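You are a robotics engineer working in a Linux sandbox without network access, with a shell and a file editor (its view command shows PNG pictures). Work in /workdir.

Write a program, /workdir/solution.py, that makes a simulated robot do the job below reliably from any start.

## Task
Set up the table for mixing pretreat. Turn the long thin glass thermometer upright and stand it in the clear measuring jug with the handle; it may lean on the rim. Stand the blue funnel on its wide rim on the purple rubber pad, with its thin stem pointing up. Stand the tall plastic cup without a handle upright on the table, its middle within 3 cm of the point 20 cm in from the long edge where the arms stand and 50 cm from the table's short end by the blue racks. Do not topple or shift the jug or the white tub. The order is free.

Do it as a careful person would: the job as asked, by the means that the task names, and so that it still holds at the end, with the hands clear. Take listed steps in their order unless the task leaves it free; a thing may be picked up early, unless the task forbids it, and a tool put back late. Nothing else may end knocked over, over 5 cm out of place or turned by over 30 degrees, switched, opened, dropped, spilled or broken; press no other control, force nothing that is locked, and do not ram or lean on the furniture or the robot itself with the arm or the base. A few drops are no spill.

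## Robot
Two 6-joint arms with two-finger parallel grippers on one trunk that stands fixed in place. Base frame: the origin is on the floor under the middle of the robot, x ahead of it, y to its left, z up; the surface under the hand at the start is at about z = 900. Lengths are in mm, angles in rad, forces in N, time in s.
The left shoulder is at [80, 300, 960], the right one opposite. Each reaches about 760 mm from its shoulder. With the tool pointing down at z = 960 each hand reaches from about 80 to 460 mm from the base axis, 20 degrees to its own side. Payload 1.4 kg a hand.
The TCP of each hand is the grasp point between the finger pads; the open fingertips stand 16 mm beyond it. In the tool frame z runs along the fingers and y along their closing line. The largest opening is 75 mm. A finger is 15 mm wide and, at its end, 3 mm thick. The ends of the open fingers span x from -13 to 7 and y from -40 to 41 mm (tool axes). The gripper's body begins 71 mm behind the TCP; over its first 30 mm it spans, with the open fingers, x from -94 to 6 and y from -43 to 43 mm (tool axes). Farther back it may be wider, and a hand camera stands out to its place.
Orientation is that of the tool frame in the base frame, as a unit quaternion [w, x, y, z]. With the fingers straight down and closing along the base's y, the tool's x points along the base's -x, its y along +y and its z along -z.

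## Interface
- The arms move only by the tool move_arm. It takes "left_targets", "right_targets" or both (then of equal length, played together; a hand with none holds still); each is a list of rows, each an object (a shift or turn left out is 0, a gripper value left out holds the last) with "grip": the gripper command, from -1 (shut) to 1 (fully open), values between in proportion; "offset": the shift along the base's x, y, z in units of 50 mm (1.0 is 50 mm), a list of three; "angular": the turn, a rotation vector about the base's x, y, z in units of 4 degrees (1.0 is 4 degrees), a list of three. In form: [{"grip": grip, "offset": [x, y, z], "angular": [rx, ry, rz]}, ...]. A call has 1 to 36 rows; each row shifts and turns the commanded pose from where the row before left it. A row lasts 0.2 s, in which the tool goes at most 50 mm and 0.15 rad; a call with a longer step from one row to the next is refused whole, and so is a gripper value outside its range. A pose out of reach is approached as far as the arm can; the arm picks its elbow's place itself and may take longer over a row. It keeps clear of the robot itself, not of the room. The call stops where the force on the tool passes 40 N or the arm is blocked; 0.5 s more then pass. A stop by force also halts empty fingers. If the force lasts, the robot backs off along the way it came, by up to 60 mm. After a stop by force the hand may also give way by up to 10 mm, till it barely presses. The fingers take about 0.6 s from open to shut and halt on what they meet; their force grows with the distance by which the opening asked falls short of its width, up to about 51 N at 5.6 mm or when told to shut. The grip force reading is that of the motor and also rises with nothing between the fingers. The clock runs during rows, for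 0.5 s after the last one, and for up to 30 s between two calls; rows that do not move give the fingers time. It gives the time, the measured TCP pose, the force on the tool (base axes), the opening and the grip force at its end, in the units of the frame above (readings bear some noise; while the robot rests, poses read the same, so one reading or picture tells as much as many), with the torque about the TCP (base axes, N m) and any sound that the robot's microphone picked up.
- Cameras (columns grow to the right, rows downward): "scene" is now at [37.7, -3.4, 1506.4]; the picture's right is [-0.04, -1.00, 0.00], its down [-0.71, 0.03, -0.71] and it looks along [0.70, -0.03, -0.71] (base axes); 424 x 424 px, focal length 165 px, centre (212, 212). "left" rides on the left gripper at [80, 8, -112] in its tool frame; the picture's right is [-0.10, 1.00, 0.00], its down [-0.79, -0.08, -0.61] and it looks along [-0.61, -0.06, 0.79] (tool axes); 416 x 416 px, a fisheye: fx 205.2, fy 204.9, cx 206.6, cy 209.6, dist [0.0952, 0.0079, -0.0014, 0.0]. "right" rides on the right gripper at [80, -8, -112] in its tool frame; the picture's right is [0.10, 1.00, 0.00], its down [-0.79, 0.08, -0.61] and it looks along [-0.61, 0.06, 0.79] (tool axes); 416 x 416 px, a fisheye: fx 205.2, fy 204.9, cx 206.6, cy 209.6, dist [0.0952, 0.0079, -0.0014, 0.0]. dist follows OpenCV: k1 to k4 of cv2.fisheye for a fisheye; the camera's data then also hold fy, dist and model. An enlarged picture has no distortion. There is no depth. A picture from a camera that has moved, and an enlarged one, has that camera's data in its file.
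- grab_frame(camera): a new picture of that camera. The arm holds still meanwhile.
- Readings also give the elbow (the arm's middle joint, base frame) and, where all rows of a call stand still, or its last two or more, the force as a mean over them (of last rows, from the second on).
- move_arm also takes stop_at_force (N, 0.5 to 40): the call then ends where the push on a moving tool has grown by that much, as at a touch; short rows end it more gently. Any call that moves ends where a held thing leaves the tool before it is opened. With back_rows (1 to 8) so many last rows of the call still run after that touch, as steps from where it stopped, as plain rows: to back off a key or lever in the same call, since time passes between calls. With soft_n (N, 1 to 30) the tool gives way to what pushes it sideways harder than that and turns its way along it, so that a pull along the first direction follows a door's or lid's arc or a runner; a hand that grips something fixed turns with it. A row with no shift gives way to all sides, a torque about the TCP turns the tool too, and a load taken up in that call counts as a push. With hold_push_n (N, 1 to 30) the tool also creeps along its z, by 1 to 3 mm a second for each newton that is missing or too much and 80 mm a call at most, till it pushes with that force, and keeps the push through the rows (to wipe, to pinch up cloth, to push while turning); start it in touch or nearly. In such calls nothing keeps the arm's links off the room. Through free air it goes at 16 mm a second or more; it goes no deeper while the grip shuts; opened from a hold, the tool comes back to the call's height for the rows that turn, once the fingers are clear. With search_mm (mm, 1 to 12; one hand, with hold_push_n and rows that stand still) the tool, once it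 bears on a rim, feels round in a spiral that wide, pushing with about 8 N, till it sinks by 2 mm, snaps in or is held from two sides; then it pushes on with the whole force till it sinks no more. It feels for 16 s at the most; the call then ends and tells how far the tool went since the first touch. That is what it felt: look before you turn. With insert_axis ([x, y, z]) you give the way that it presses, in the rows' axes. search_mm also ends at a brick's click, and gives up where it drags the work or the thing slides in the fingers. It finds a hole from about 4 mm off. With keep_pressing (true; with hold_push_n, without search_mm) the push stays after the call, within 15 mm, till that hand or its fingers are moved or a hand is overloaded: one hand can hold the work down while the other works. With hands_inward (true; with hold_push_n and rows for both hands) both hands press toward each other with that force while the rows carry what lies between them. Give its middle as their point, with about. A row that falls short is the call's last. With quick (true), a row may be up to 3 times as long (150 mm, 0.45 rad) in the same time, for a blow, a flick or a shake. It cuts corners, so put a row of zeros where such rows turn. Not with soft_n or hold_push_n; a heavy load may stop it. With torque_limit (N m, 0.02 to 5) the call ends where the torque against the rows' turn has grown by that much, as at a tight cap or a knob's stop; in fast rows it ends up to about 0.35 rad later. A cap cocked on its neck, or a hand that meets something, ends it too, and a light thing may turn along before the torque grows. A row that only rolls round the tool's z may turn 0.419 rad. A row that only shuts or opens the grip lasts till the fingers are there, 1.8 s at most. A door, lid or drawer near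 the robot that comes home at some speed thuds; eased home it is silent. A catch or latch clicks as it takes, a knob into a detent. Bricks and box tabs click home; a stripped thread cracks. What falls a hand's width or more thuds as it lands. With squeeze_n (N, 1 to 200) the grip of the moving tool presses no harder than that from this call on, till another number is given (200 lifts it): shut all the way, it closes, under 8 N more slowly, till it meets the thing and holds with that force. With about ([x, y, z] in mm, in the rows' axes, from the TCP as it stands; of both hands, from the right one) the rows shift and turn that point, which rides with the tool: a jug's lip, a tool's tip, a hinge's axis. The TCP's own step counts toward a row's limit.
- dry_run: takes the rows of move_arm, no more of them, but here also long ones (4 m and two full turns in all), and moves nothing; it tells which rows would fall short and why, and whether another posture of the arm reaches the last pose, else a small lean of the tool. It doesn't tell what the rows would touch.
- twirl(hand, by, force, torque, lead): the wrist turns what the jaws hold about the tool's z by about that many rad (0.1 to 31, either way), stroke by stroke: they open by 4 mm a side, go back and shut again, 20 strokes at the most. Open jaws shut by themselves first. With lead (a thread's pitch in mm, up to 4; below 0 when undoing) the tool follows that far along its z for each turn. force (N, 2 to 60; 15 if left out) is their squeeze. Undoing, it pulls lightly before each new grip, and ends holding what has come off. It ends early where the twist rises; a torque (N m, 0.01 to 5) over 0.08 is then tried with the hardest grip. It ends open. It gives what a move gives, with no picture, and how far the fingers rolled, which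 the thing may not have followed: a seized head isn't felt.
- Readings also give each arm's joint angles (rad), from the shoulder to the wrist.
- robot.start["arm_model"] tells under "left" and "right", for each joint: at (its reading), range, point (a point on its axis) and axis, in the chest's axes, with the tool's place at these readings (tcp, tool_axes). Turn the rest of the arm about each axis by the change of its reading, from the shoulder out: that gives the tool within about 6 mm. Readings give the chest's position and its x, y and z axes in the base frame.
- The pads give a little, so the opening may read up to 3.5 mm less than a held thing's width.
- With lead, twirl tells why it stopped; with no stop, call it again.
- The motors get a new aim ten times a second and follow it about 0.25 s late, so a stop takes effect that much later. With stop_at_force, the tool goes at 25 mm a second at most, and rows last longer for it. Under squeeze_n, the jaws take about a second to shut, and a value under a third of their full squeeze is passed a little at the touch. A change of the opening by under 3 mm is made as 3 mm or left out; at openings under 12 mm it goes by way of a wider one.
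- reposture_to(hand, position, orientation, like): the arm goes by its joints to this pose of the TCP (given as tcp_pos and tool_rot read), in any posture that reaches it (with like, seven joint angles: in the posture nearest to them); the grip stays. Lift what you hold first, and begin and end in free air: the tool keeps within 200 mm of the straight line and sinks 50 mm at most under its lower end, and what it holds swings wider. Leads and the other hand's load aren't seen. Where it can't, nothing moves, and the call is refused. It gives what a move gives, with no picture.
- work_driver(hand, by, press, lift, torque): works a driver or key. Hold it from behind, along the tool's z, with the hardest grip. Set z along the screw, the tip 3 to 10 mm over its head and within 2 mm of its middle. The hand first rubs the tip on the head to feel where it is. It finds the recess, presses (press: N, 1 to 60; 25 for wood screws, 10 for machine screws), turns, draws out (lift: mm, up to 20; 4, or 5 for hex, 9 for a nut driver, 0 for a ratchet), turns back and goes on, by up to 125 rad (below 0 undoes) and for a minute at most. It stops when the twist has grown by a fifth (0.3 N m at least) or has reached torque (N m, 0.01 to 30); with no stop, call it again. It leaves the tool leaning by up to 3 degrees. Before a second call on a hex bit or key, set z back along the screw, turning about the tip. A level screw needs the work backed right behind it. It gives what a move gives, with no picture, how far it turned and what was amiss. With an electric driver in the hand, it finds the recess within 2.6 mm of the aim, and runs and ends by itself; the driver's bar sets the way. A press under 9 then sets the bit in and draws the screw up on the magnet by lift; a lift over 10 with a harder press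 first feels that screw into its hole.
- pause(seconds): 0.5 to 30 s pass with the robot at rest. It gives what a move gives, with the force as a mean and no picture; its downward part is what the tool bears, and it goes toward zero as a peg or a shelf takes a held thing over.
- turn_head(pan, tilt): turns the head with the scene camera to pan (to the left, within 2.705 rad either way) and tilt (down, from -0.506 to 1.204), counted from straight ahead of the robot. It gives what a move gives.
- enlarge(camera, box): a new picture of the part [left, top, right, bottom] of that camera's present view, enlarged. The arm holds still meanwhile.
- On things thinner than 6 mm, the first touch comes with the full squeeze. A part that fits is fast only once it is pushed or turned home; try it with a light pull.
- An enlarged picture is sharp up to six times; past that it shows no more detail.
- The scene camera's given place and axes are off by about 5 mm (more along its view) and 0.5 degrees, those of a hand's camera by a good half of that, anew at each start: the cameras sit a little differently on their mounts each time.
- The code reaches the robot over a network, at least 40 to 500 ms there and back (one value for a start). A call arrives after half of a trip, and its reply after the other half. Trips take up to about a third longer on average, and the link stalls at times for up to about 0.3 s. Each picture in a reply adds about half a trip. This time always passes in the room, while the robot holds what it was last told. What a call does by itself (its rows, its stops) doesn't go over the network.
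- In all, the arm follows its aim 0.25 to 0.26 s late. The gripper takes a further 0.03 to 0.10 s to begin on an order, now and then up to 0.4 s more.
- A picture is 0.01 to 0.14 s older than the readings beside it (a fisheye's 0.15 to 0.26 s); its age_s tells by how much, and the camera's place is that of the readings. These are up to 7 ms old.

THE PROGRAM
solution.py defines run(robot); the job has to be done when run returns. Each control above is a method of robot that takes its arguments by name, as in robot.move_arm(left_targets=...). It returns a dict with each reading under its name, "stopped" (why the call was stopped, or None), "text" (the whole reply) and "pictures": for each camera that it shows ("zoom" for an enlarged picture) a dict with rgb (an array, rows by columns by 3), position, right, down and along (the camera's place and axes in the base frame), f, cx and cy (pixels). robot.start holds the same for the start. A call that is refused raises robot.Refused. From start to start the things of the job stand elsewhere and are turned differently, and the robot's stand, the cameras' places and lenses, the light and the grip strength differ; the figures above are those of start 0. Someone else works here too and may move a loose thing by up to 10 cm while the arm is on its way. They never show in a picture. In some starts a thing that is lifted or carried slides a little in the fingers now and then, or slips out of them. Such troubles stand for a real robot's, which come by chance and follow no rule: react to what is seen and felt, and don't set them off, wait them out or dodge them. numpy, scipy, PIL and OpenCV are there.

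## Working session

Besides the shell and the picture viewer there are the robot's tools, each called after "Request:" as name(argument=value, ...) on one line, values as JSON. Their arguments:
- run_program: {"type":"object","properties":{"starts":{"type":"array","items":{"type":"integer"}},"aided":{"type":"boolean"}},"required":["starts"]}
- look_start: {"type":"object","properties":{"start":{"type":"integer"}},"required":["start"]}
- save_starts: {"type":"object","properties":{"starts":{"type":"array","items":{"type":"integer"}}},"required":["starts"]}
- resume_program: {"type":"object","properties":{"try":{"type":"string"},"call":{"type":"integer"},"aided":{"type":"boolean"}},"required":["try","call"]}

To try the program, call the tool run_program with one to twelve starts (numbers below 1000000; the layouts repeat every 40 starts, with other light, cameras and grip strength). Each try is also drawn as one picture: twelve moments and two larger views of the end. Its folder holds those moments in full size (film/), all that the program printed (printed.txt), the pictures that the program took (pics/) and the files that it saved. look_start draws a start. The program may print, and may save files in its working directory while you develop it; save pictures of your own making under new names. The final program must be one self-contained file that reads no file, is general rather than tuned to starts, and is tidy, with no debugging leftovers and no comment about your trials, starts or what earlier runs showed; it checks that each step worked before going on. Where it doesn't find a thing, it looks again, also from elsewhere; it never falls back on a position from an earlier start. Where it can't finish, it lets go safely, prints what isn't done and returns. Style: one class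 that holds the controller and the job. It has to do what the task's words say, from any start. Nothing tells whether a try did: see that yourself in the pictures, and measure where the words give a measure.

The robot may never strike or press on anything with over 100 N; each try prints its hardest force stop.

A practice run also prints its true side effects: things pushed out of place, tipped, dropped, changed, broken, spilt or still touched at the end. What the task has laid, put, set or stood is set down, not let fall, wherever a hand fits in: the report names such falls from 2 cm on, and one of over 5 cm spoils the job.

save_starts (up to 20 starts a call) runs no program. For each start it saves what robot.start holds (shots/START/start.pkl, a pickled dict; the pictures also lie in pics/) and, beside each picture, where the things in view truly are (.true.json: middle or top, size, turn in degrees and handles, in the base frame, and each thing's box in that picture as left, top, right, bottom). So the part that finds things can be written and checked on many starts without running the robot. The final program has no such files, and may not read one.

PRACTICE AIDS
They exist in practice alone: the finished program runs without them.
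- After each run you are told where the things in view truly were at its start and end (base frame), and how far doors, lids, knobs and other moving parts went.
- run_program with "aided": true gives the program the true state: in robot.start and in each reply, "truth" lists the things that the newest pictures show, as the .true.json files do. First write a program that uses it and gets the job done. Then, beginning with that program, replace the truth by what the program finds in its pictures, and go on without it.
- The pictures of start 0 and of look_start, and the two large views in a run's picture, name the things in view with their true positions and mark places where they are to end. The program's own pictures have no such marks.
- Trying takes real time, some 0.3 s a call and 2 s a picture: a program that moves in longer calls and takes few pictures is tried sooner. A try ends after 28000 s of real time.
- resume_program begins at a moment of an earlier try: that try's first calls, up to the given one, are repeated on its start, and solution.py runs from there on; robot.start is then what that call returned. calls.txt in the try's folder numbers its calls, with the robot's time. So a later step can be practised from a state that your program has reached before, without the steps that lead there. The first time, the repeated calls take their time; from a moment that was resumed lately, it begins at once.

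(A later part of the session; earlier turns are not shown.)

```bash
cd /workdir && wc -l src/*.py && cat src/a_head.py src/d_kin.py
```

```text
   98 src/a_head.py
  170 src/b_optics.py
  228 src/c_find.py
  193 src/d_kin.py
  308 src/e_plan.py
  139 src/f_move.py
  276 src/g_look.py
  341 src/h_job.py
 1753 total
"""Sets the table for mixing pretreat: thermometer into the jug, funnel onto the pad, cup onto its spot.

Lengths are in mm and angles in radians unless a name or comment says degrees.
"""
import itertools

import cv2
import numpy as np
from scipy.optimize import least_squares
from scipy.spatial.transform import Rotation

UP = np.array([0.0, 0.0, 1.0])
TABLE_Z = 900.0
TABLE_DEPTH = 766.0
WORK_LENGTH = 1000.0            # of free table, from the short end to the sleeve press
PRESS_TOP = 1045.0
SPOT_IN, SPOT_ALONG = 200.0, 500.0

# Turned things as (radius, height) from the foot up.
PROFILE = {
    'cup': [(35.0, 0.0), (47.0, 136.0), (48.7, 138.5)],
    'funnel': [(57.5, 0.0), (57.5, 4.0), (8.0, 70.0), (5.6, 125.0)],
    'jug': [(50.0, 0.0), (60.0, 145.0)],
    'tub': [(31.0, 0.0), (43.0, 98.0), (47.0, 98.1), (47.0, 108.0)],
}
# The room that they take up, with handle or tab, as cylinders (radius, top).
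ENVELOPE = {'cup': [(50, 141)], 'tub': [(49, 110)], 'jug': [(112, 147)],
            'funnel': [(78, 8), (50, 30), (30, 60), (12, 126)]}
# How well an outline has to show to the scene camera, and to a hand's camera.
MIN_MERIT = {'cup': 0.6, 'jug': 0.58, 'tub': 0.45, 'rod': 0.35}
SIGHT_MERIT = {'cup': 0.38, 'funnel': 0.45, 'rod': 0.45}
PAD_SIZE = (150.0, 85.0, 12.0)
ROD_LENGTH, ROD_RADIUS, SHAFT_RADIUS = 300.0, 5.0, 4.2
BULB_AT, COLLAR_AT = 8.5, 281.5     # from the thermometer's lower end

SIDE = {'left': 1.0, 'right': -1.0}
JOINT_LOW = np.array([-2.0, -1.51, 0.42, -1.51, -1.51, -2.035])
JOINT_HIGH = np.array([2.0, 2.035, 2.95, 1.51, 1.51, 2.035])
JOINT_RESERVE = np.array([0.1, 0.1, 0.25, 0.16, 0.16, 0.2])  # that a plan should leave to the limits
JOINT_FRICTION = np.array([0.001, 0.013, 0.010, 0.009, 0.0015, 0.001])
# The independent ways in which the true joint angles stray from their readings, one standard deviation each.
PLAY_MODES = np.radians([[0.5, 0, 0, 0, 0, 0], [0, 2.5, -3.3, 2.8, 0, 0], [0, 0.45, 0.2, 0, 0, 0],
                         [0, 0, 0, 1.1, 0, 0], [0.35, 0, 0, 0, 1.8, 0], [0, 0, 0, 0, 0, 3.5]])
FLEX = np.array([0, -0.5, 1, -0.5, 0, 0])                    # hardly moves the tool of a stretched arm
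WRIST_TO_TCP = np.array([44.0, 0.0, 166.3])
HOME = np.array([1.22, -0.30, 1.20, 1.00, 0.0, 0.0])         # hand high and out to the side
FOLDED = [(-0.45, 1.55, 1.45), (-0.55, 1.35, 1.45)]          # shoulder, elbow and wrist on the way there
LOOKOUT = (0.0, 1.25, 1.4)                                   # and with the hand's camera over the table
MAX_OPENING = 75.0

# The hand as balls (x, y, z, radius) in the tool frame; a finger's y counts from its inner face.
FINGER_BALLS = np.array([(0, 1, 9, 7), (-4, 3, -8, 11), (-12, 6, -27, 18), (-14, 10, -52, 20),
                         (-55, 8, -55, 24)], float)
HAND_BALLS = np.array([(-44, 0, -95, 50), (-44, 0, -135, 40), (-44, 0, -166, 42), (-88, 0, -166, 36),
                       (45, 0, -120, 20), (80, 0, -112, 18)], float)
ARM_RADIUS = 40.0

OPENING = {'cup': 28.0, 'funnel': 50.0, 'rod': 36.0}
SQUEEZE = {'cup': 25.0, 'funnel': 20.0, 'rod': 22.0}
MAY_MOVE = 100.0                # how far someone else may shift a thing
CARRY_LIFT = {'cup': 30.0, 'funnel': 45.0, 'rod': 30.0}     # a funnel that slides down the fingers has to clear the pad
ROD_LEAN, ROD_OFF_MIDDLE = np.radians(5.5), 35.0
JUG_FLOOR = 4.0
OVER_JUG = 185.0                # of the thermometer's lower end, from the jug's floor
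# A thing that stands too far from the arms' axes for a sure grip is first drawn nearer: with the shut fingers
# as far as these reach, and beyond that with the thermometer as a rake.
FAR = {'cup': 700.0, 'funnel': 752.0}
FINGER_REACH = 772.0
SWEPT_AT = {'cup': (41.0, 66.0), 'funnel': (7.5, 90.0)}     # radius and height, low enough for it not to tip
STOPOVER_COST = 6.0
MAX_TRANSFERS, MAX_SWEEPS = 12, 16                          # of one thing

THINGS = ('pad', 'rod', 'funnel', 'cup', 'jug', 'tub')
TASKS = {'cup': 'the cup does not stand on its spot', 'funnel': 'the funnel does not stand on the pad',
         'rod': 'the thermometer does not stand in the jug'}


class PretreatTable:
    """Looks at the table, plans one transfer, makes it, and looks again till all three things stand right."""

    class Trouble(Exception):
        """A step didn't work out."""

    def __init__(self, robot):
        self.robot = robot
        self.mishaps = self.Trouble, robot.Refused, ValueError      # the last from a fit that breaks down
        self.reading = robot.start
        self.aim = {hand: self.read_pose(hand) for hand in SIDE}    # the commanded poses
        self.play = {hand: np.zeros(6) for hand in SIDE}            # true joint angles less their readings
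        self.head_error = np.zeros(6)
        self.lens = self.corner = self.inward = None
        self.scene, self.last_seen = {}, {}                         # the things' places, now and at earlier looks
        self.sweep_limit = dict.fromkeys(FAR, FINGER_REACH)         # how far off the fingers still get beside a thing
        self.grips, self.grip_costs = {}, {}
        for name, grips in (('cup', self.cup_grips()), ('funnel', self.funnel_grips()), ('rod', self.rod_grips())):
            self.grips[name], self.grip_costs[name] = (np.array(column) for column in zip(*grips))
        self.mistrust = {(name, hand): np.zeros(len(grips)) for name, grips in self.grips.items() for hand in SIDE}

    # ------------------------------------------------------------------ poses and kinematics

    @staticmethod
    def turn(axis, angle):
        """Poses (4 x 4) that turn about the x, y or z axis (0, 1 or 2)."""
        pose = np.tile(np.eye(4), (*np.shape(angle), 1, 1))
        i, j = (axis + 1) % 3, (axis + 2) % 3
        pose[..., i, i] = pose[..., j, j] = np.cos(angle)
        pose[..., j, i] = np.sin(angle)
        pose[..., i, j] = -pose[..., j, i]
        return pose

    @staticmethod
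    def shift(offset):
        """Poses (4 x 4) that only shift."""
        pose = np.tile(np.eye(4), (*np.shape(offset)[:-1], 1, 1))
        pose[..., :3, 3] = offset
        return pose

    @staticmethod
    def apply(pose, points):
        return points @ np.swapaxes(pose[..., :3, :3], -1, -2) + pose[..., None, :3, 3]

    @staticmethod
    def mount(hand):
        """Where the arm's first axis meets the height of its shoulder."""
        return np.array([60.0, 300.0 * SIDE[hand], 960.0])

    @staticmethod
    def home(hand):
        return HOME * [SIDE[hand], 1, 1, 1, 1, 1]

    def bearing(self, hand, points):
        offset = points - self.mount(hand)
        return np.arctan2(offset[..., 1], offset[..., 0])

    def remoteness(self, point):
        """How far the point is from the first axis of the nearer arm, and which arm that is."""
        return min((np.hypot(*(point - self.mount(hand))[:2]), hand) for hand in SIDE)

    def links(self, hand, q):
        """The poses of elbow, forearm's end, wrist centre and tool for these joint angles."""
        shoulder = self.shift(self.mount(hand)) @ self.turn(2, q[..., 0]) @ self.shift([20, 0, 0])
        elbow = shoulder @ self.turn(1, q[..., 1]) @ self.shift([0, 0, 264])
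        forearm = elbow @ self.turn(1, q[..., 2]) @ self.shift([-60, 0, 245])
        wrist = forearm @ self.turn(1, q[..., 3]) @ self.shift([0, 0, 74])
        tool = wrist @ self.turn(0, q[..., 4]) @ self.turn(2, q[..., 5]) @ self.shift(WRIST_TO_TCP)
        return elbow, forearm, wrist, tool

    def tool_pose(self, hand, q):
        return self.links(hand, q)[-1]

    def joints_for(self, hand, pose):
        """Joint angles that give these tool poses; NaN where there are none."""
        wrist = pose[..., :3, 3] - pose[..., :3, :3] @ WRIST_TO_TCP
        base = self.bearing(hand, wrist)
        local = self.turn(2, -base) @ pose
        pitch = (np.arctan2(local[..., 0, 2], local[..., 2, 2]) + np.pi / 4) % (2 * np.pi) - np.pi / 4
        wrist = wrist - self.mount(hand)
        out = np.hypot(wrist[..., 0], wrist[..., 1]) - 20 - 74 * np.sin(pitch)
        up = wrist[..., 2] - 74 * np.cos(pitch)
        forearm = np.hypot(60, 245)
        bend = np.arccos(np.clip((out ** 2 + up ** 2 - 264 ** 2 - forearm ** 2) / (2 * 264 * forearm), -1, 1))
        shoulder = np.arctan2(out, up) - np.arctan2(forearm * np.sin(bend), 264 + forearm * np.cos(bend))
        elbow = bend + np.arctan2(60, 245)
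        q = np.stack([base, shoulder, elbow, pitch - shoulder - elbow, -np.arcsin(np.clip(local[..., 1, 2], -1, 1)),
                      np.arctan2(local[..., 1, 0], local[..., 1, 1])], -1)
        readings = q - self.play[hand]
        allowed = ((readings >= JOINT_LOW) & (readings <= JOINT_HIGH)).all(-1) & (bend > 0)
        return np.where(allowed[..., None], q, np.nan)

    def drawn_back(self, hand, pose, up, back):
        """The pose raised, and drawn back toward the arm's own axis."""
        return self.shift(up * UP - back * self.heading(self.bearing(hand, pose[..., :3, 3]))) @ pose

    # ------------------------------------------------------------------ keeping clear

    def cylinders_of(self, name, place):
        """A thing as upright cylinders (x, y, radius, top)."""
        if name == 'pad':
            return np.array([(*(place[0] + k * place[1])[:2], 54, place[0][2]) for k in (-42, 0, 42)])
        if self.stands(name, place):
            return np.array([(*place[0][:2], 115 + 35 * np.hypot(*place[1][:2]), TABLE_Z + ROD_LENGTH + 5)])
        if name == 'rod':
            return np.array([(*(place[0] + k * place[1])[:2], 14, TABLE_Z + 13) for k in np.linspace(8, 292, 11)])
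        return np.array([(*place[:2], radius, place[2] + top) for radius, top in ENVELOPE[name]])

    def obstacles(self, scene, *skip):
        """The trunk, the press and a scene's things as cylinders; what doesn't show counts where it last was."""
        press = self.on_table(0, WORK_LENGTH + 9000)
        places = {**self.last_seen, **scene}
        things = [self.cylinders_of(name, place) for name, place in places.items() if name not in skip]
        return np.vstack([(0, 0, 70, 1600), (*press[:2], 9000, PRESS_TOP), *things])

    @staticmethod
    def body_balls(name):
        """A thing of the job as balls (x, y, z, radius) in its own frame."""
        if name == 'rod':
            return np.array([(x, 0, 0, 6) for x in np.linspace(5, ROD_LENGTH - 5, 15)])
        around = np.linspace(0, 2 * np.pi, 10, endpoint=False)
        rings = {'cup': [(28, 8, 8), (20, 60, 22), (24, 118, 25)], 'funnel': [(68, 8, 8), (30, 20, 18)]}[name]
        return np.array([(r * np.cos(a), r * np.sin(a), z, size) for r, z, size in rings for a in around])

    @staticmethod
    def gaps(centres, radii, cylinders):
        """The least distance of each set of balls from the cylinders; below zero where they overlap."""
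        beside = np.hypot(centres[..., :1] - cylinders[:, 0], centres[..., 1:2] - cylinders[:, 1]) - cylinders[:, 2]
        above = centres[..., 2:] - cylinders[:, 3]
        distance = np.hypot(np.maximum(beside, 0), np.maximum(above, 0)) + np.minimum(np.maximum(beside, above), 0)
        return (distance.min(-1) - radii).min(-1)

    def clearance(self, hand, q, cylinders, opening, load=None):
        """The least gap that arm, hand and load (balls in the tool frame) leave to the things and the table."""
        elbow, forearm, wrist, tool = self.links(hand, q)
        fingers = FINGER_BALLS + [0, opening / 2, 0, 0]
        balls = np.vstack([fingers, fingers * [1, -1, 1, 1], HAND_BALLS] + ([] if load is None else [load]))
        arm = [elbow + (forearm - elbow) * k for k in (0, 0.25, 0.5, 0.75, 1)] + [(forearm + wrist) / 2]
        centres = np.concatenate([self.apply(tool, balls[:, :3]), np.stack(arm, -3)[..., :3, 3]], -2)
        radii = np.append(balls[:, 3], [ARM_RADIUS] * len(arm))
        over_table = centres[..., 2] - radii - TABLE_Z + 5
        over_table[..., [0, 1, len(fingers), len(fingers) + 1]] += 30
        over_table[..., 2 * len(fingers) + len(HAND_BALLS):len(balls)] += 15
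        return np.minimum(self.gaps(centres, radii, cylinders), over_table.min(-1))

    def clearest(self, hand, paths, cylinders, opening, load=None):
        """The first of these paths (arrays of joint angles) that keeps well clear, else the best clear one, or None."""
        best, best_gap = None, -8.0
        for path in paths:
            if not np.isnan(path).any():
                gaps = self.clearance(hand, path, cylinders, opening, load)
                moves = np.diff(self.tool_pose(hand, path)[:, :3, 3], axis=0)
                travel = np.append(0, np.linalg.norm(moves, axis=1).cumsum())
                needed = np.minimum(np.minimum(gaps[0] + 0.1 * travel, gaps[-1] + 0.1 * (travel[-1] - travel)) - 4, 22)
                if (gaps >= needed).all():
                    return path
                if gaps.min() > 4 and (gaps - needed).min() > best_gap:
                    best, best_gap = path, (gaps - needed).min()
        return best

    @staticmethod
    def through(stops, step):
        """Points at most about one step apart on the straight lines through the stops."""
        legs = [np.linspace(a, b, int(np.nan_to_num(np.abs((b - a) / step).max())) + 2)[1:]
                for a, b in zip(stops, stops[1:])]
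        return np.vstack([stops[0], *legs])

    def free_path(self, hand, start, end, cylinders, opening, load=None):
        """Joint angles from start to end, by way of higher poses where the direct way isn't clear."""
        def escapes(q):
            pose = self.tool_pose(hand, q)
            ways = [self.joints_for(hand, self.drawn_back(hand, pose, up, back))
                    for up, back in ((50, 20), (100, 50), (30, 90), (170, 90), (100, 0))]
            return [[]] + [[way] for way in ways if not np.isnan(way[0])]

        def length(stops):
            return (np.abs(np.diff(stops, axis=0)) * [3, 3, 2, 1, 1, 0.5]).sum() + 0.2 * len(stops)

        high = [np.array([base, *shape, *wrist]) for base in (start[0], end[0], start[0] + 0.5, start[0] - 0.5)
                for shape in (HOME[1:4], LOOKOUT, (0.3, 0.6, 1.2), (0.2, 0.9, 0.6))
                for wrist in (start[4:], end[4:])]
        middles = [[]] + [[q] for q in high] + [[q, np.append(end[0], q[1:])] for q in high[:8]]
        options = [[start, *a, *b, *c, end] for a, b, c in itertools.product(escapes(start), middles, escapes(end))]
        options.sort(key=length)
        return self.clearest(hand, (self.through(stops, 0.04) for stops in options), cylinders, opening, load)

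    def level_path(self, hand, start, end, cylinders, load):
        """Joint angles between two poses that differ by a turn about the vertical: as low and short as is clear."""
        a, b = start[:3, 3], end[:3, 3]
        turned = end[:3, :3] @ start[:3, :3].T
        twist = np.arctan2(turned[1, 0], turned[0, 0]) - self.bearing(hand, b) + self.bearing(hand, a)
        roll = self.joints_for(hand, start)[5] - self.joints_for(hand, end)[5]
        twist = (twist - roll + np.pi) % (2 * np.pi) - np.pi + roll

        def path(up, via):
            level = max(a[2], b[2]) + up
            over_a, over_b = (self.drawn_back(hand, pose, level - pose[2, 3], 0.5 * (level - pose[2, 3]))[:3, 3]
                              for pose in (start, end))
            middle = [] if via is None else [(*via[:2], level, twist / 2)]
            stops = np.array([(*a, 0), (*over_a, 0), *middle, (*over_b, twist), (*b, twist)])
            track = self.through(stops, np.array([15, 15, 15, 0.06]))
            angles = self.bearing(hand, track[:, :3]) - self.bearing(hand, a) + track[:, 3]
            return self.joints_for(hand, self.shift(track[:, :3]) @ self.turn(2, angles) @ self.shift(-a) @ start)

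        vias = sorted(self.grid(70, 50), key=lambda p: np.linalg.norm((p - a)[:2]) + np.linalg.norm((p - b)[:2]))
        paths = (path(up, via) for up in (0, 25, 80, 125, 150) for via in [None, *vias[:50]])
        return self.clearest(hand, paths, cylinders, 10, load)

    def grid(self, margin, step):
        """Points on the free part of the table that one of the hands comes near."""
        points = self.on_table(*np.meshgrid(np.arange(margin, TABLE_DEPTH - margin, step),
                                            np.arange(margin, WORK_LENGTH - margin, step))).reshape(-1, 3)
        return points[np.min([np.linalg.norm(points - self.mount(hand), axis=1) for hand in SIDE], axis=0) < 700]
```

```bash
cd /workdir && cat src/e_plan.py
```

```text
    # ------------------------------------------------------------------ grips
    # A grip is the tool's pose in the thing's own frame; each comes with a cost that is low for a sure one.

    def facing(self, tilt):
        """The tool pointing along x and down by that many degrees, closing sideways, its camera underneath."""
        return self.turn(1, np.radians(90.0 + tilt))

    def cup_grips(self):
        """The cup is wider than the jaws open, so it is pinched by its wall, one finger inside the rim."""
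        for side, tilt in itertools.product((1, -1), (15, 18, 22, 26, 32, 40, 50, 60, 70)):
            slope = np.tan(np.radians(tilt))
            depth = min(17.0, 30 * slope)
            corner = [(depth / slope - min(depth * slope, 13)) / 2, 0, -depth]
            wall = self.shift([0, side * 47.3, 140]) @ self.turn(0, -side * np.radians(5))
            pose = wall @ self.shift(corner) @ self.facing(tilt) @ self.shift([-6.5, 0, -16])
            yield pose, (17 - depth) ** 2 / 8 + abs(tilt - 45) / 60

    def funnel_grips(self):
        """The funnel is taken by its stem."""
        for tilt, short in itertools.product((0, 4, 8, 14, 22, 32, 45, 60, 75), (2, 9)):
            height = 106 + max(0, 10 - tilt)
            pose = self.shift([0, 0, height]) @ self.facing(tilt) @ self.shift([0, 0, -short])
            yield pose, abs(tilt - 30) / 30 + (short / 4) ** 2

    def rod_grips(self):
        """The thermometer is taken from above, with the fingertips down on the table."""
        choices = (90, 150, 205, 230, 255), (50, 62, 75, 90, 103), (-8, 0, 8), (0, np.pi)
        for at, tilt, lean, flip in itertools.product(*choices):
            sine, cosine = np.sin(np.radians(tilt)), np.cos(np.radians(tilt))
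            beyond = 16 - (ROD_RADIUS - 0.5 - 6.5 * abs(cosine)) / sine
            pose = (self.shift([at, 0, 0]) @ self.turn(0, np.radians(lean)) @ self.turn(2, flip)
                    @ self.facing(tilt) @ self.shift([0, 0, -beyond]))
            yield pose, ((tilt - 90) / 25) ** 2 + abs(lean) / 6 + abs(at - 190) / 100

    def frames_at(self, name, place):
        """The frames that a thing can be given at a place on the table; a turned thing can face any way."""
        if name == 'rod':
            return (self.shift(place[0]) @ self.turn(2, np.arctan2(place[1][1], place[1][0])))[None]
        return self.shift(place) @ self.turn(2, np.radians(np.arange(-120.0, 121.0, 5.0)))

    def frames_in_jug(self, jug):
        """The frames of the thermometer standing in the jug, leaning a little toward the nearest part of the rim."""
        toward, spin = (a.ravel() for a in np.meshgrid(np.arange(8) * np.pi / 4, np.arange(24) * np.pi / 12))
        return (self.shift(jug + JUG_FLOOR * UP) @ self.turn(2, toward) @ self.shift([ROD_OFF_MIDDLE, 0, 0])
                @ self.turn(1, ROD_LEAN - np.pi / 2) @ self.turn(0, spin))

    def approach(self, name, hand, pose):
        """Where the open hand waits before it takes a thing at that pose, and where it goes after letting go."""
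        if name == 'cup':
            return self.shift(28 * UP) @ pose @ self.shift([0, 0, -14])
        if name == 'funnel':
            return self.shift(6 * UP) @ pose @ self.shift([0, 0, -42])
        return self.drawn_back(hand, pose, 40, 10)

    def lifted(self, name, hand, pose):
        return self.drawn_back(hand, pose, CARRY_LIFT[name], 0.4 * CARRY_LIFT[name])

    def key_poses(self, name, hand, frames, grips, in_jug):
        """The tool at a thing, with the fingers withdrawn from it, and with the thing lifted."""
        at = frames @ grips
        if in_jug:
            inward = -ROD_OFF_MIDDLE * self.unit(frames[..., :3, 0] * [1, 1, 0])
            return at, at @ self.shift([0, 0, -85]), self.shift(inward + OVER_JUG * UP) @ at
        return at, self.approach(name, hand, at), self.lifted(name, hand, at)

    def effort(self, hand, q, cylinders, opening):
        """The cost of each series of postures (q by step, series and joint); inf where the arm lacks reach or room."""
        costs, reached = np.full(q.shape[1], np.inf), ~np.isnan(q).any((0, 2))
        q = q[:, reached]
        gap = self.clearance(hand, q, cylinders, opening).min(0)
        reserve = np.minimum(q - JOINT_LOW, JOINT_HIGH - q) / JOINT_RESERVE
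        strain = (3 * np.maximum(1 - reserve, 0) ** 1.5).max(0).sum(-1)
        twist = np.maximum(0.8 - q[0, :, 2], 0) + q[0, :, 4] ** 2 + 0.1 * q[0, :, 5] ** 2
        costs[reached] = np.where(gap > 6, (np.maximum(30 - gap, 0) / 12) ** 2 + strain + twist, np.inf)
        return costs

    def rate(self, name, hand, frames, grips, cylinders, in_jug=False):
        """For each grip, the cost of using it in the best of the frames (inf if in none), and that frame."""
        costs = np.full((len(grips), len(frames)), np.inf)
        g, f = np.nonzero(~np.isnan(self.joints_for(hand, frames @ grips[:, None])[..., 0]))
        q = np.stack([self.joints_for(hand, pose) for pose in self.key_poses(name, hand, frames[f], grips[g], in_jug)])
        costs[g, f] = self.effort(hand, q, cylinders, OPENING[name])
        return costs.min(1), frames[costs.argmin(1)]

    # ------------------------------------------------------------------ planning
    # A transfer names a thing, a hand, a grip, the thing's frames 'from' and 'to', and its new place.
    # A place is a foot on the table; for the thermometer and the pad it is a point and a direction.

    def room_for(self, name, place, scene, *skip):
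        """How much room a thing has at a place on the table."""
        balls = self.body_balls(name)
        centres = self.apply(self.frames_at(name, place)[0], balls[:, :3])
        to_edge = np.inf if skip else self.edge_gap(centres).min()
        return min(self.gaps(centres, balls[:, 3], self.obstacles(scene, name, *skip)), to_edge)

    def destination(self, name, scene):
        """Where a thing is to end, or None while that place is taken."""
        if name == 'rod':
            return (scene['jug'], UP) if 'jug' in scene else None
        if name == 'funnel':
            free = 'pad' in scene and self.room_for(name, scene['pad'][0], scene, 'pad') > 0
            return scene['pad'][0] if free else None
        spot = self.on_table(SPOT_IN, SPOT_ALONG)
        nearby = [spot] + list(spot + 12 * self.heading(np.arange(8) * np.pi / 4))
        return next((place for place in nearby if self.room_for(name, place, scene) > 10), None)

    def stopovers(self, name, scene):
        """Free places where a thing can be set down for a new grip or for the other hand, the handiest first."""
        if name == 'rod':
            ways = self.heading(np.arange(12) * np.pi / 6)
            places = [(p + ROD_RADIUS * UP - 200 * way, way) for p in self.grid(60, 60) for way in ways]
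            costs = [np.linalg.norm(held - self.mount('right')) + 0.5 * np.linalg.norm(held - self.mount('left'))
                     - 80 * way @ self.heading(self.bearing('right', held))
                     for held, way in ((end + 220 * way, way) for end, way in places)]
        else:
            places = self.grid(85, 45)
            costs = [sum(abs(np.linalg.norm(p - self.mount(hand)) - 520) for hand in SIDE)
                     + 0.3 * np.linalg.norm(p - scene[name]) for p in places]
        return (places[k] for k in np.argsort(costs) if self.room_for(name, places[k], scene) > 35)

    @staticmethod
    def stands(name, place):
        """Whether this is the thermometer, and upright."""
        return name == 'rod' and place[1][2] > 0.5

    def site(self, name, place, scene):
        """The rating of every grip of either hand on a thing at that place."""
        in_jug = self.stands(name, place)
        frames = self.frames_in_jug(place[0]) if in_jug else self.frames_at(name, place)
        cylinders = self.obstacles(scene, name)
        return {hand: self.rate(name, hand, frames, self.grips[name], cylinders, in_jug) for hand in SIDE}

    def transfers(self, name, source, target, place):
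        """The cheapest transfer of each hand between two rated sites."""
        options = []
        for hand in SIDE:
            costs = source[hand][0] + target[hand][0] + self.grip_costs[name] + self.mistrust[name, hand]
            k = costs.argmin()
            options.append({'cost': costs[k], 'name': name, 'hand': hand, 'number': k, 'grip': self.grips[name][k],
                            'from': source[hand][1][k], 'to': target[hand][1][k], 'place': place})
        return sorted((t for t in options if np.isfinite(t['cost'])), key=lambda t: t['cost'])

    def load(self, name, grip):
        """A held thing as balls in the tool frame."""
        balls = self.body_balls(name)
        return np.c_[self.apply(np.linalg.inv(grip), balls[:, :3]), balls[:, 3]]

    def carry_path(self, transfer, scene):
        """Joint angles from the lifted thing to above its new place, or None."""
        name, hand, grip = transfer['name'], transfer['hand'], transfer['grip']
        in_jug = self.stands(name, transfer['place'])
        start = self.key_poses(name, hand, transfer['from'], grip, False)[2]
        end = self.key_poses(name, hand, transfer['to'], grip, in_jug)[2]
        if in_jug:
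            return self.free_path(hand, *self.joints_for(hand, np.array([start, end])), self.obstacles(scene, name), 10,
                                  self.load(name, grip))
        return self.level_path(hand, start, end, self.obstacles(scene, name), self.load(name, grip))

    def toll(self, transfer, scene):
        """What the ways to, with and from the thing add to a transfer's cost; inf where one of them is blocked.

        A transfer with no place is a rake, whose way is sought once the thermometer is in the hand.
        """
        name, hand, grip = transfer['name'], transfer['hand'], transfer['grip']
        if transfer['place'] is None:
            return 0.0
        in_jug = self.stands(name, transfer['place'])
        after = {**scene, name: transfer['place']}
        for frame, things, standing in ((transfer['from'], scene, False), (transfer['to'], after, in_jug)):
            waiting = self.joints_for(hand, self.key_poses(name, hand, frame, grip, standing)[1])
            if self.free_path(hand, self.home(hand), waiting, self.obstacles(things), OPENING[name]) is None:
                return np.inf
        path = self.carry_path(transfer, scene)
        if path is None:
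            return np.inf
        return 0.0 if in_jug else np.ptp(self.tool_pose(hand, path)[:, 2, 3]) / 40

    def route(self, name, scene, target, place):
        """The cost of bringing a thing to a rated site, directly or by way of a stopover, and the first transfer."""
        source, best = self.site(name, scene[name], scene), (np.inf, None)
        for direct in self.transfers(name, source, target, place):
            if direct['cost'] < best[0]:
                best = min(best, (direct['cost'] + self.toll(direct, scene), direct), key=lambda route: route[0])
        ends_reached = all(any(np.isfinite(site[hand][0]).any() for hand in SIDE) for site in (source, target))
        if best[0] < STOPOVER_COST + 3 or not ends_reached:
            return best
        routes = []
        for stop in itertools.islice(self.stopovers(name, scene), 60):
            middle = self.site(name, stop, scene)
            legs = zip(self.transfers(name, source, middle, stop), self.transfers(name, middle, target, place)[:1])
            routes += [(first['cost'] + second['cost'] + STOPOVER_COST, first, second) for first, second in legs]
            if len(routes) > 8:
                break
        for cost, first, second in sorted(routes, key=lambda route: route[0])[:4]:
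            if cost < best[0]:
                cost += self.toll(first, scene)
            if cost < best[0]:
                cost += self.toll(second, {**scene, name: first['place']})
            if cost < best[0]:
                best = cost, first
        return best

    def best_order(self, names, scene, known):
        """The cost of the best order in which to place these things (100 for each left out), and its first transfer."""
        if names not in known:
            options = [(100.0 * len(names), None)]
            for name in names:
                place = self.destination(name, scene)
                if place is None:
                    continue
                cost, first = self.route(name, scene, self.site(name, place, scene), place)
                if np.isfinite(cost):
                    rest = tuple(n for n in names if n != name)
                    after = self.best_order(rest, {**scene, name: place}, known)[0]
                    options.append((cost + after + 0.5 * len(rest) * (name == 'rod'), first))
            known[names] = min(options, key=lambda option: option[0])
        return known[names]

    def next_transfer(self, names):
        """The transfer to make now; where the things block each other, one of them is first set aside."""
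        options = [self.best_order(names, self.scene, {})]
        for name in names if len(names) > 1 else ():
            if min(cost for cost, _ in options) < 100:
                break
            source = self.site(name, self.scene[name], self.scene)
            places = list(itertools.islice(self.stopovers(name, self.scene), 120))
            asides = (t for place in places[::8]
                      for t in self.transfers(name, source, self.site(name, place, self.scene), place)[:1])
            for first in itertools.islice((t for t in asides if np.isfinite(self.toll(t, self.scene))), 5):
                after = self.best_order(names, {**self.scene, name: first['place']}, {})[0]
                options.append((first['cost'] + STOPOVER_COST + after, first))
                if after < 100:
                    break
        return min(options, key=lambda option: option[0])[1]

    def sweep_poses(self, name, hand, side, slant, overlap):
        """Poses of shut fingers that come beside a thing and push it sideways and nearer; and where it ends."""
        (radius, height), foot, stroke = SWEPT_AT[name], self.scene[name], 2.0 * overlap - 14
        drawn = overlap - 0.8 * stroke
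        track = np.array([(-60, -16), (overlap, -10), (overlap, 1), (drawn, stroke), (drawn - 60, stroke - 20)])
        frame = self.shift(foot) @ self.turn(2, self.bearing(hand, foot) + side * slant)
        tips = self.shift(np.c_[track[:, 0], side * (track[:, 1] - radius), np.full(len(track), height)])
        poses = frame @ tips @ self.facing(5) @ self.turn(2, side * np.pi / 2) @ self.shift([-7, 0, -16])
        return poses, self.apply(frame, stroke * np.array([[-0.33, side, 0]]))[0]

    def best_sweep(self, name, hand, sides):
        """The sweep of this hand that brings a thing the most nearer and leaves it room, or None."""
        cylinders, foot, options = self.obstacles(self.scene, name), self.scene[name], []
        for side, slant, overlap in itertools.product(sides, np.radians(np.arange(-9, 20, 3)), range(14, 46, 2)):
            poses, place = self.sweep_poses(name, hand, side, slant, overlap)
            q = self.joints_for(hand, poses)
            if not np.isnan(q).any() and self.clearance(hand, q, cylinders, 0).min() > 8:
                room = min(self.room_for(name, p, self.scene) for p in (place, (foot + place) / 2))
                gain = np.linalg.norm(foot - self.mount(hand)) - np.linalg.norm(place - self.mount(hand))
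                if room > 10 and gain > 2:
                    worth = gain * min(room + 20, 70)
                    options.append({'worth': worth, 'name': name, 'hand': hand, 'side': side, 'poses': poses})
        return max(options, key=lambda sweep: sweep['worth'], default=None)

    def next_sweep(self, names):
        """A sweep for one of these things that stands too far off for a sure grip, or None."""
        for name in names:
            distance, hand = self.remoteness(self.scene[name])
            sweep = self.best_sweep(name, hand, (1, -1)) if FAR[name] < distance < self.sweep_limit[name] else None
            if sweep is not None:
                return sweep
        return None

    def rakes(self, name, hand):
        """Ways for the level thermometer to slide in slanted behind a thing, draw it nearer and back off.

        Gives the thermometer's frames on the way, a cost that falls with the gain, and where the thing ends.
        """
        (radius, height), foot = SWEPT_AT[name], self.scene[name]
        scene = {other: place for other, place in self.scene.items() if other != 'rod'}
        balls, cylinders = self.body_balls('rod'), self.obstacles(scene, name, 'rod')
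        ends = [self.turn(2, np.pi), self.shift([-ROD_LENGTH, 0, 0])]
        for side, slant, stroke in itertools.product((1, -1), np.radians((25, 35, 45, 55)), (50, 90, 130)):
            frame, drawn = self.shift(foot) @ self.turn(2, self.bearing(hand, foot) + side * slant), 0.27 * stroke
            tips = np.array([(-70, -35), (45, -35), (45, -5), (45 - drawn, stroke - 5), (25 - drawn, stroke - 40)])
            track = frame @ self.shift(np.c_[tips[:, 0], side * (tips[:, 1] - radius), np.full(len(tips), height)])
            passed = np.array([(-drawn, stroke, 0), (0, stroke, 0), (-drawn / 2, stroke / 2, 0)])
            places = self.apply(frame, passed * [1, side, 1])
            room = min(self.room_for(name, place, scene, 'rod') for place in places)
            if room > 12 and self.gaps(self.apply(track @ ends[0], balls[:, :3]), balls[:, 3], cylinders).min() > 25:
                cost = max(self.remoteness(places[0])[0] - FAR[name], -20) / 12 + max(40 - room, 0) / 10
                for end, spin in itertools.product(ends, np.radians((-90, -75, -60, 60, 75, 90))):
                    yield track @ end @ self.turn(0, spin), cost, places[0]

    def rate_rakes(self, name, hand, grips):
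        """For each grip on the thermometer, the cost of the best rake (inf if there is none), and that rake."""
        rakes, costs = list(self.rakes(name, hand)), [np.full(len(grips), np.inf)]
        cylinders = self.obstacles(self.scene, 'rod')
        for track, cost, _ in rakes:
            costs.append(cost + self.effort(hand, self.joints_for(hand, track[:, None] @ grips), cylinders, 10))
        return np.min(costs, 0), [[None, *rakes][k] for k in np.argmin(costs, 0)]

    def next_rake(self, names):
        """A transfer in which the thermometer rakes one of these things nearer, or is laid ready for that; or None."""
        for name in names:
            target = {hand: self.rate_rakes(name, hand, self.grips['rod']) for hand in SIDE}
            first = self.route('rod', self.scene, target, None)[1]
            if first is not None and first['place'] is None:
                return {**first, 'raked': name, 'place': self.scene['rod'], 'to': first['from']}
            if first is not None:
                return first
        return None
```

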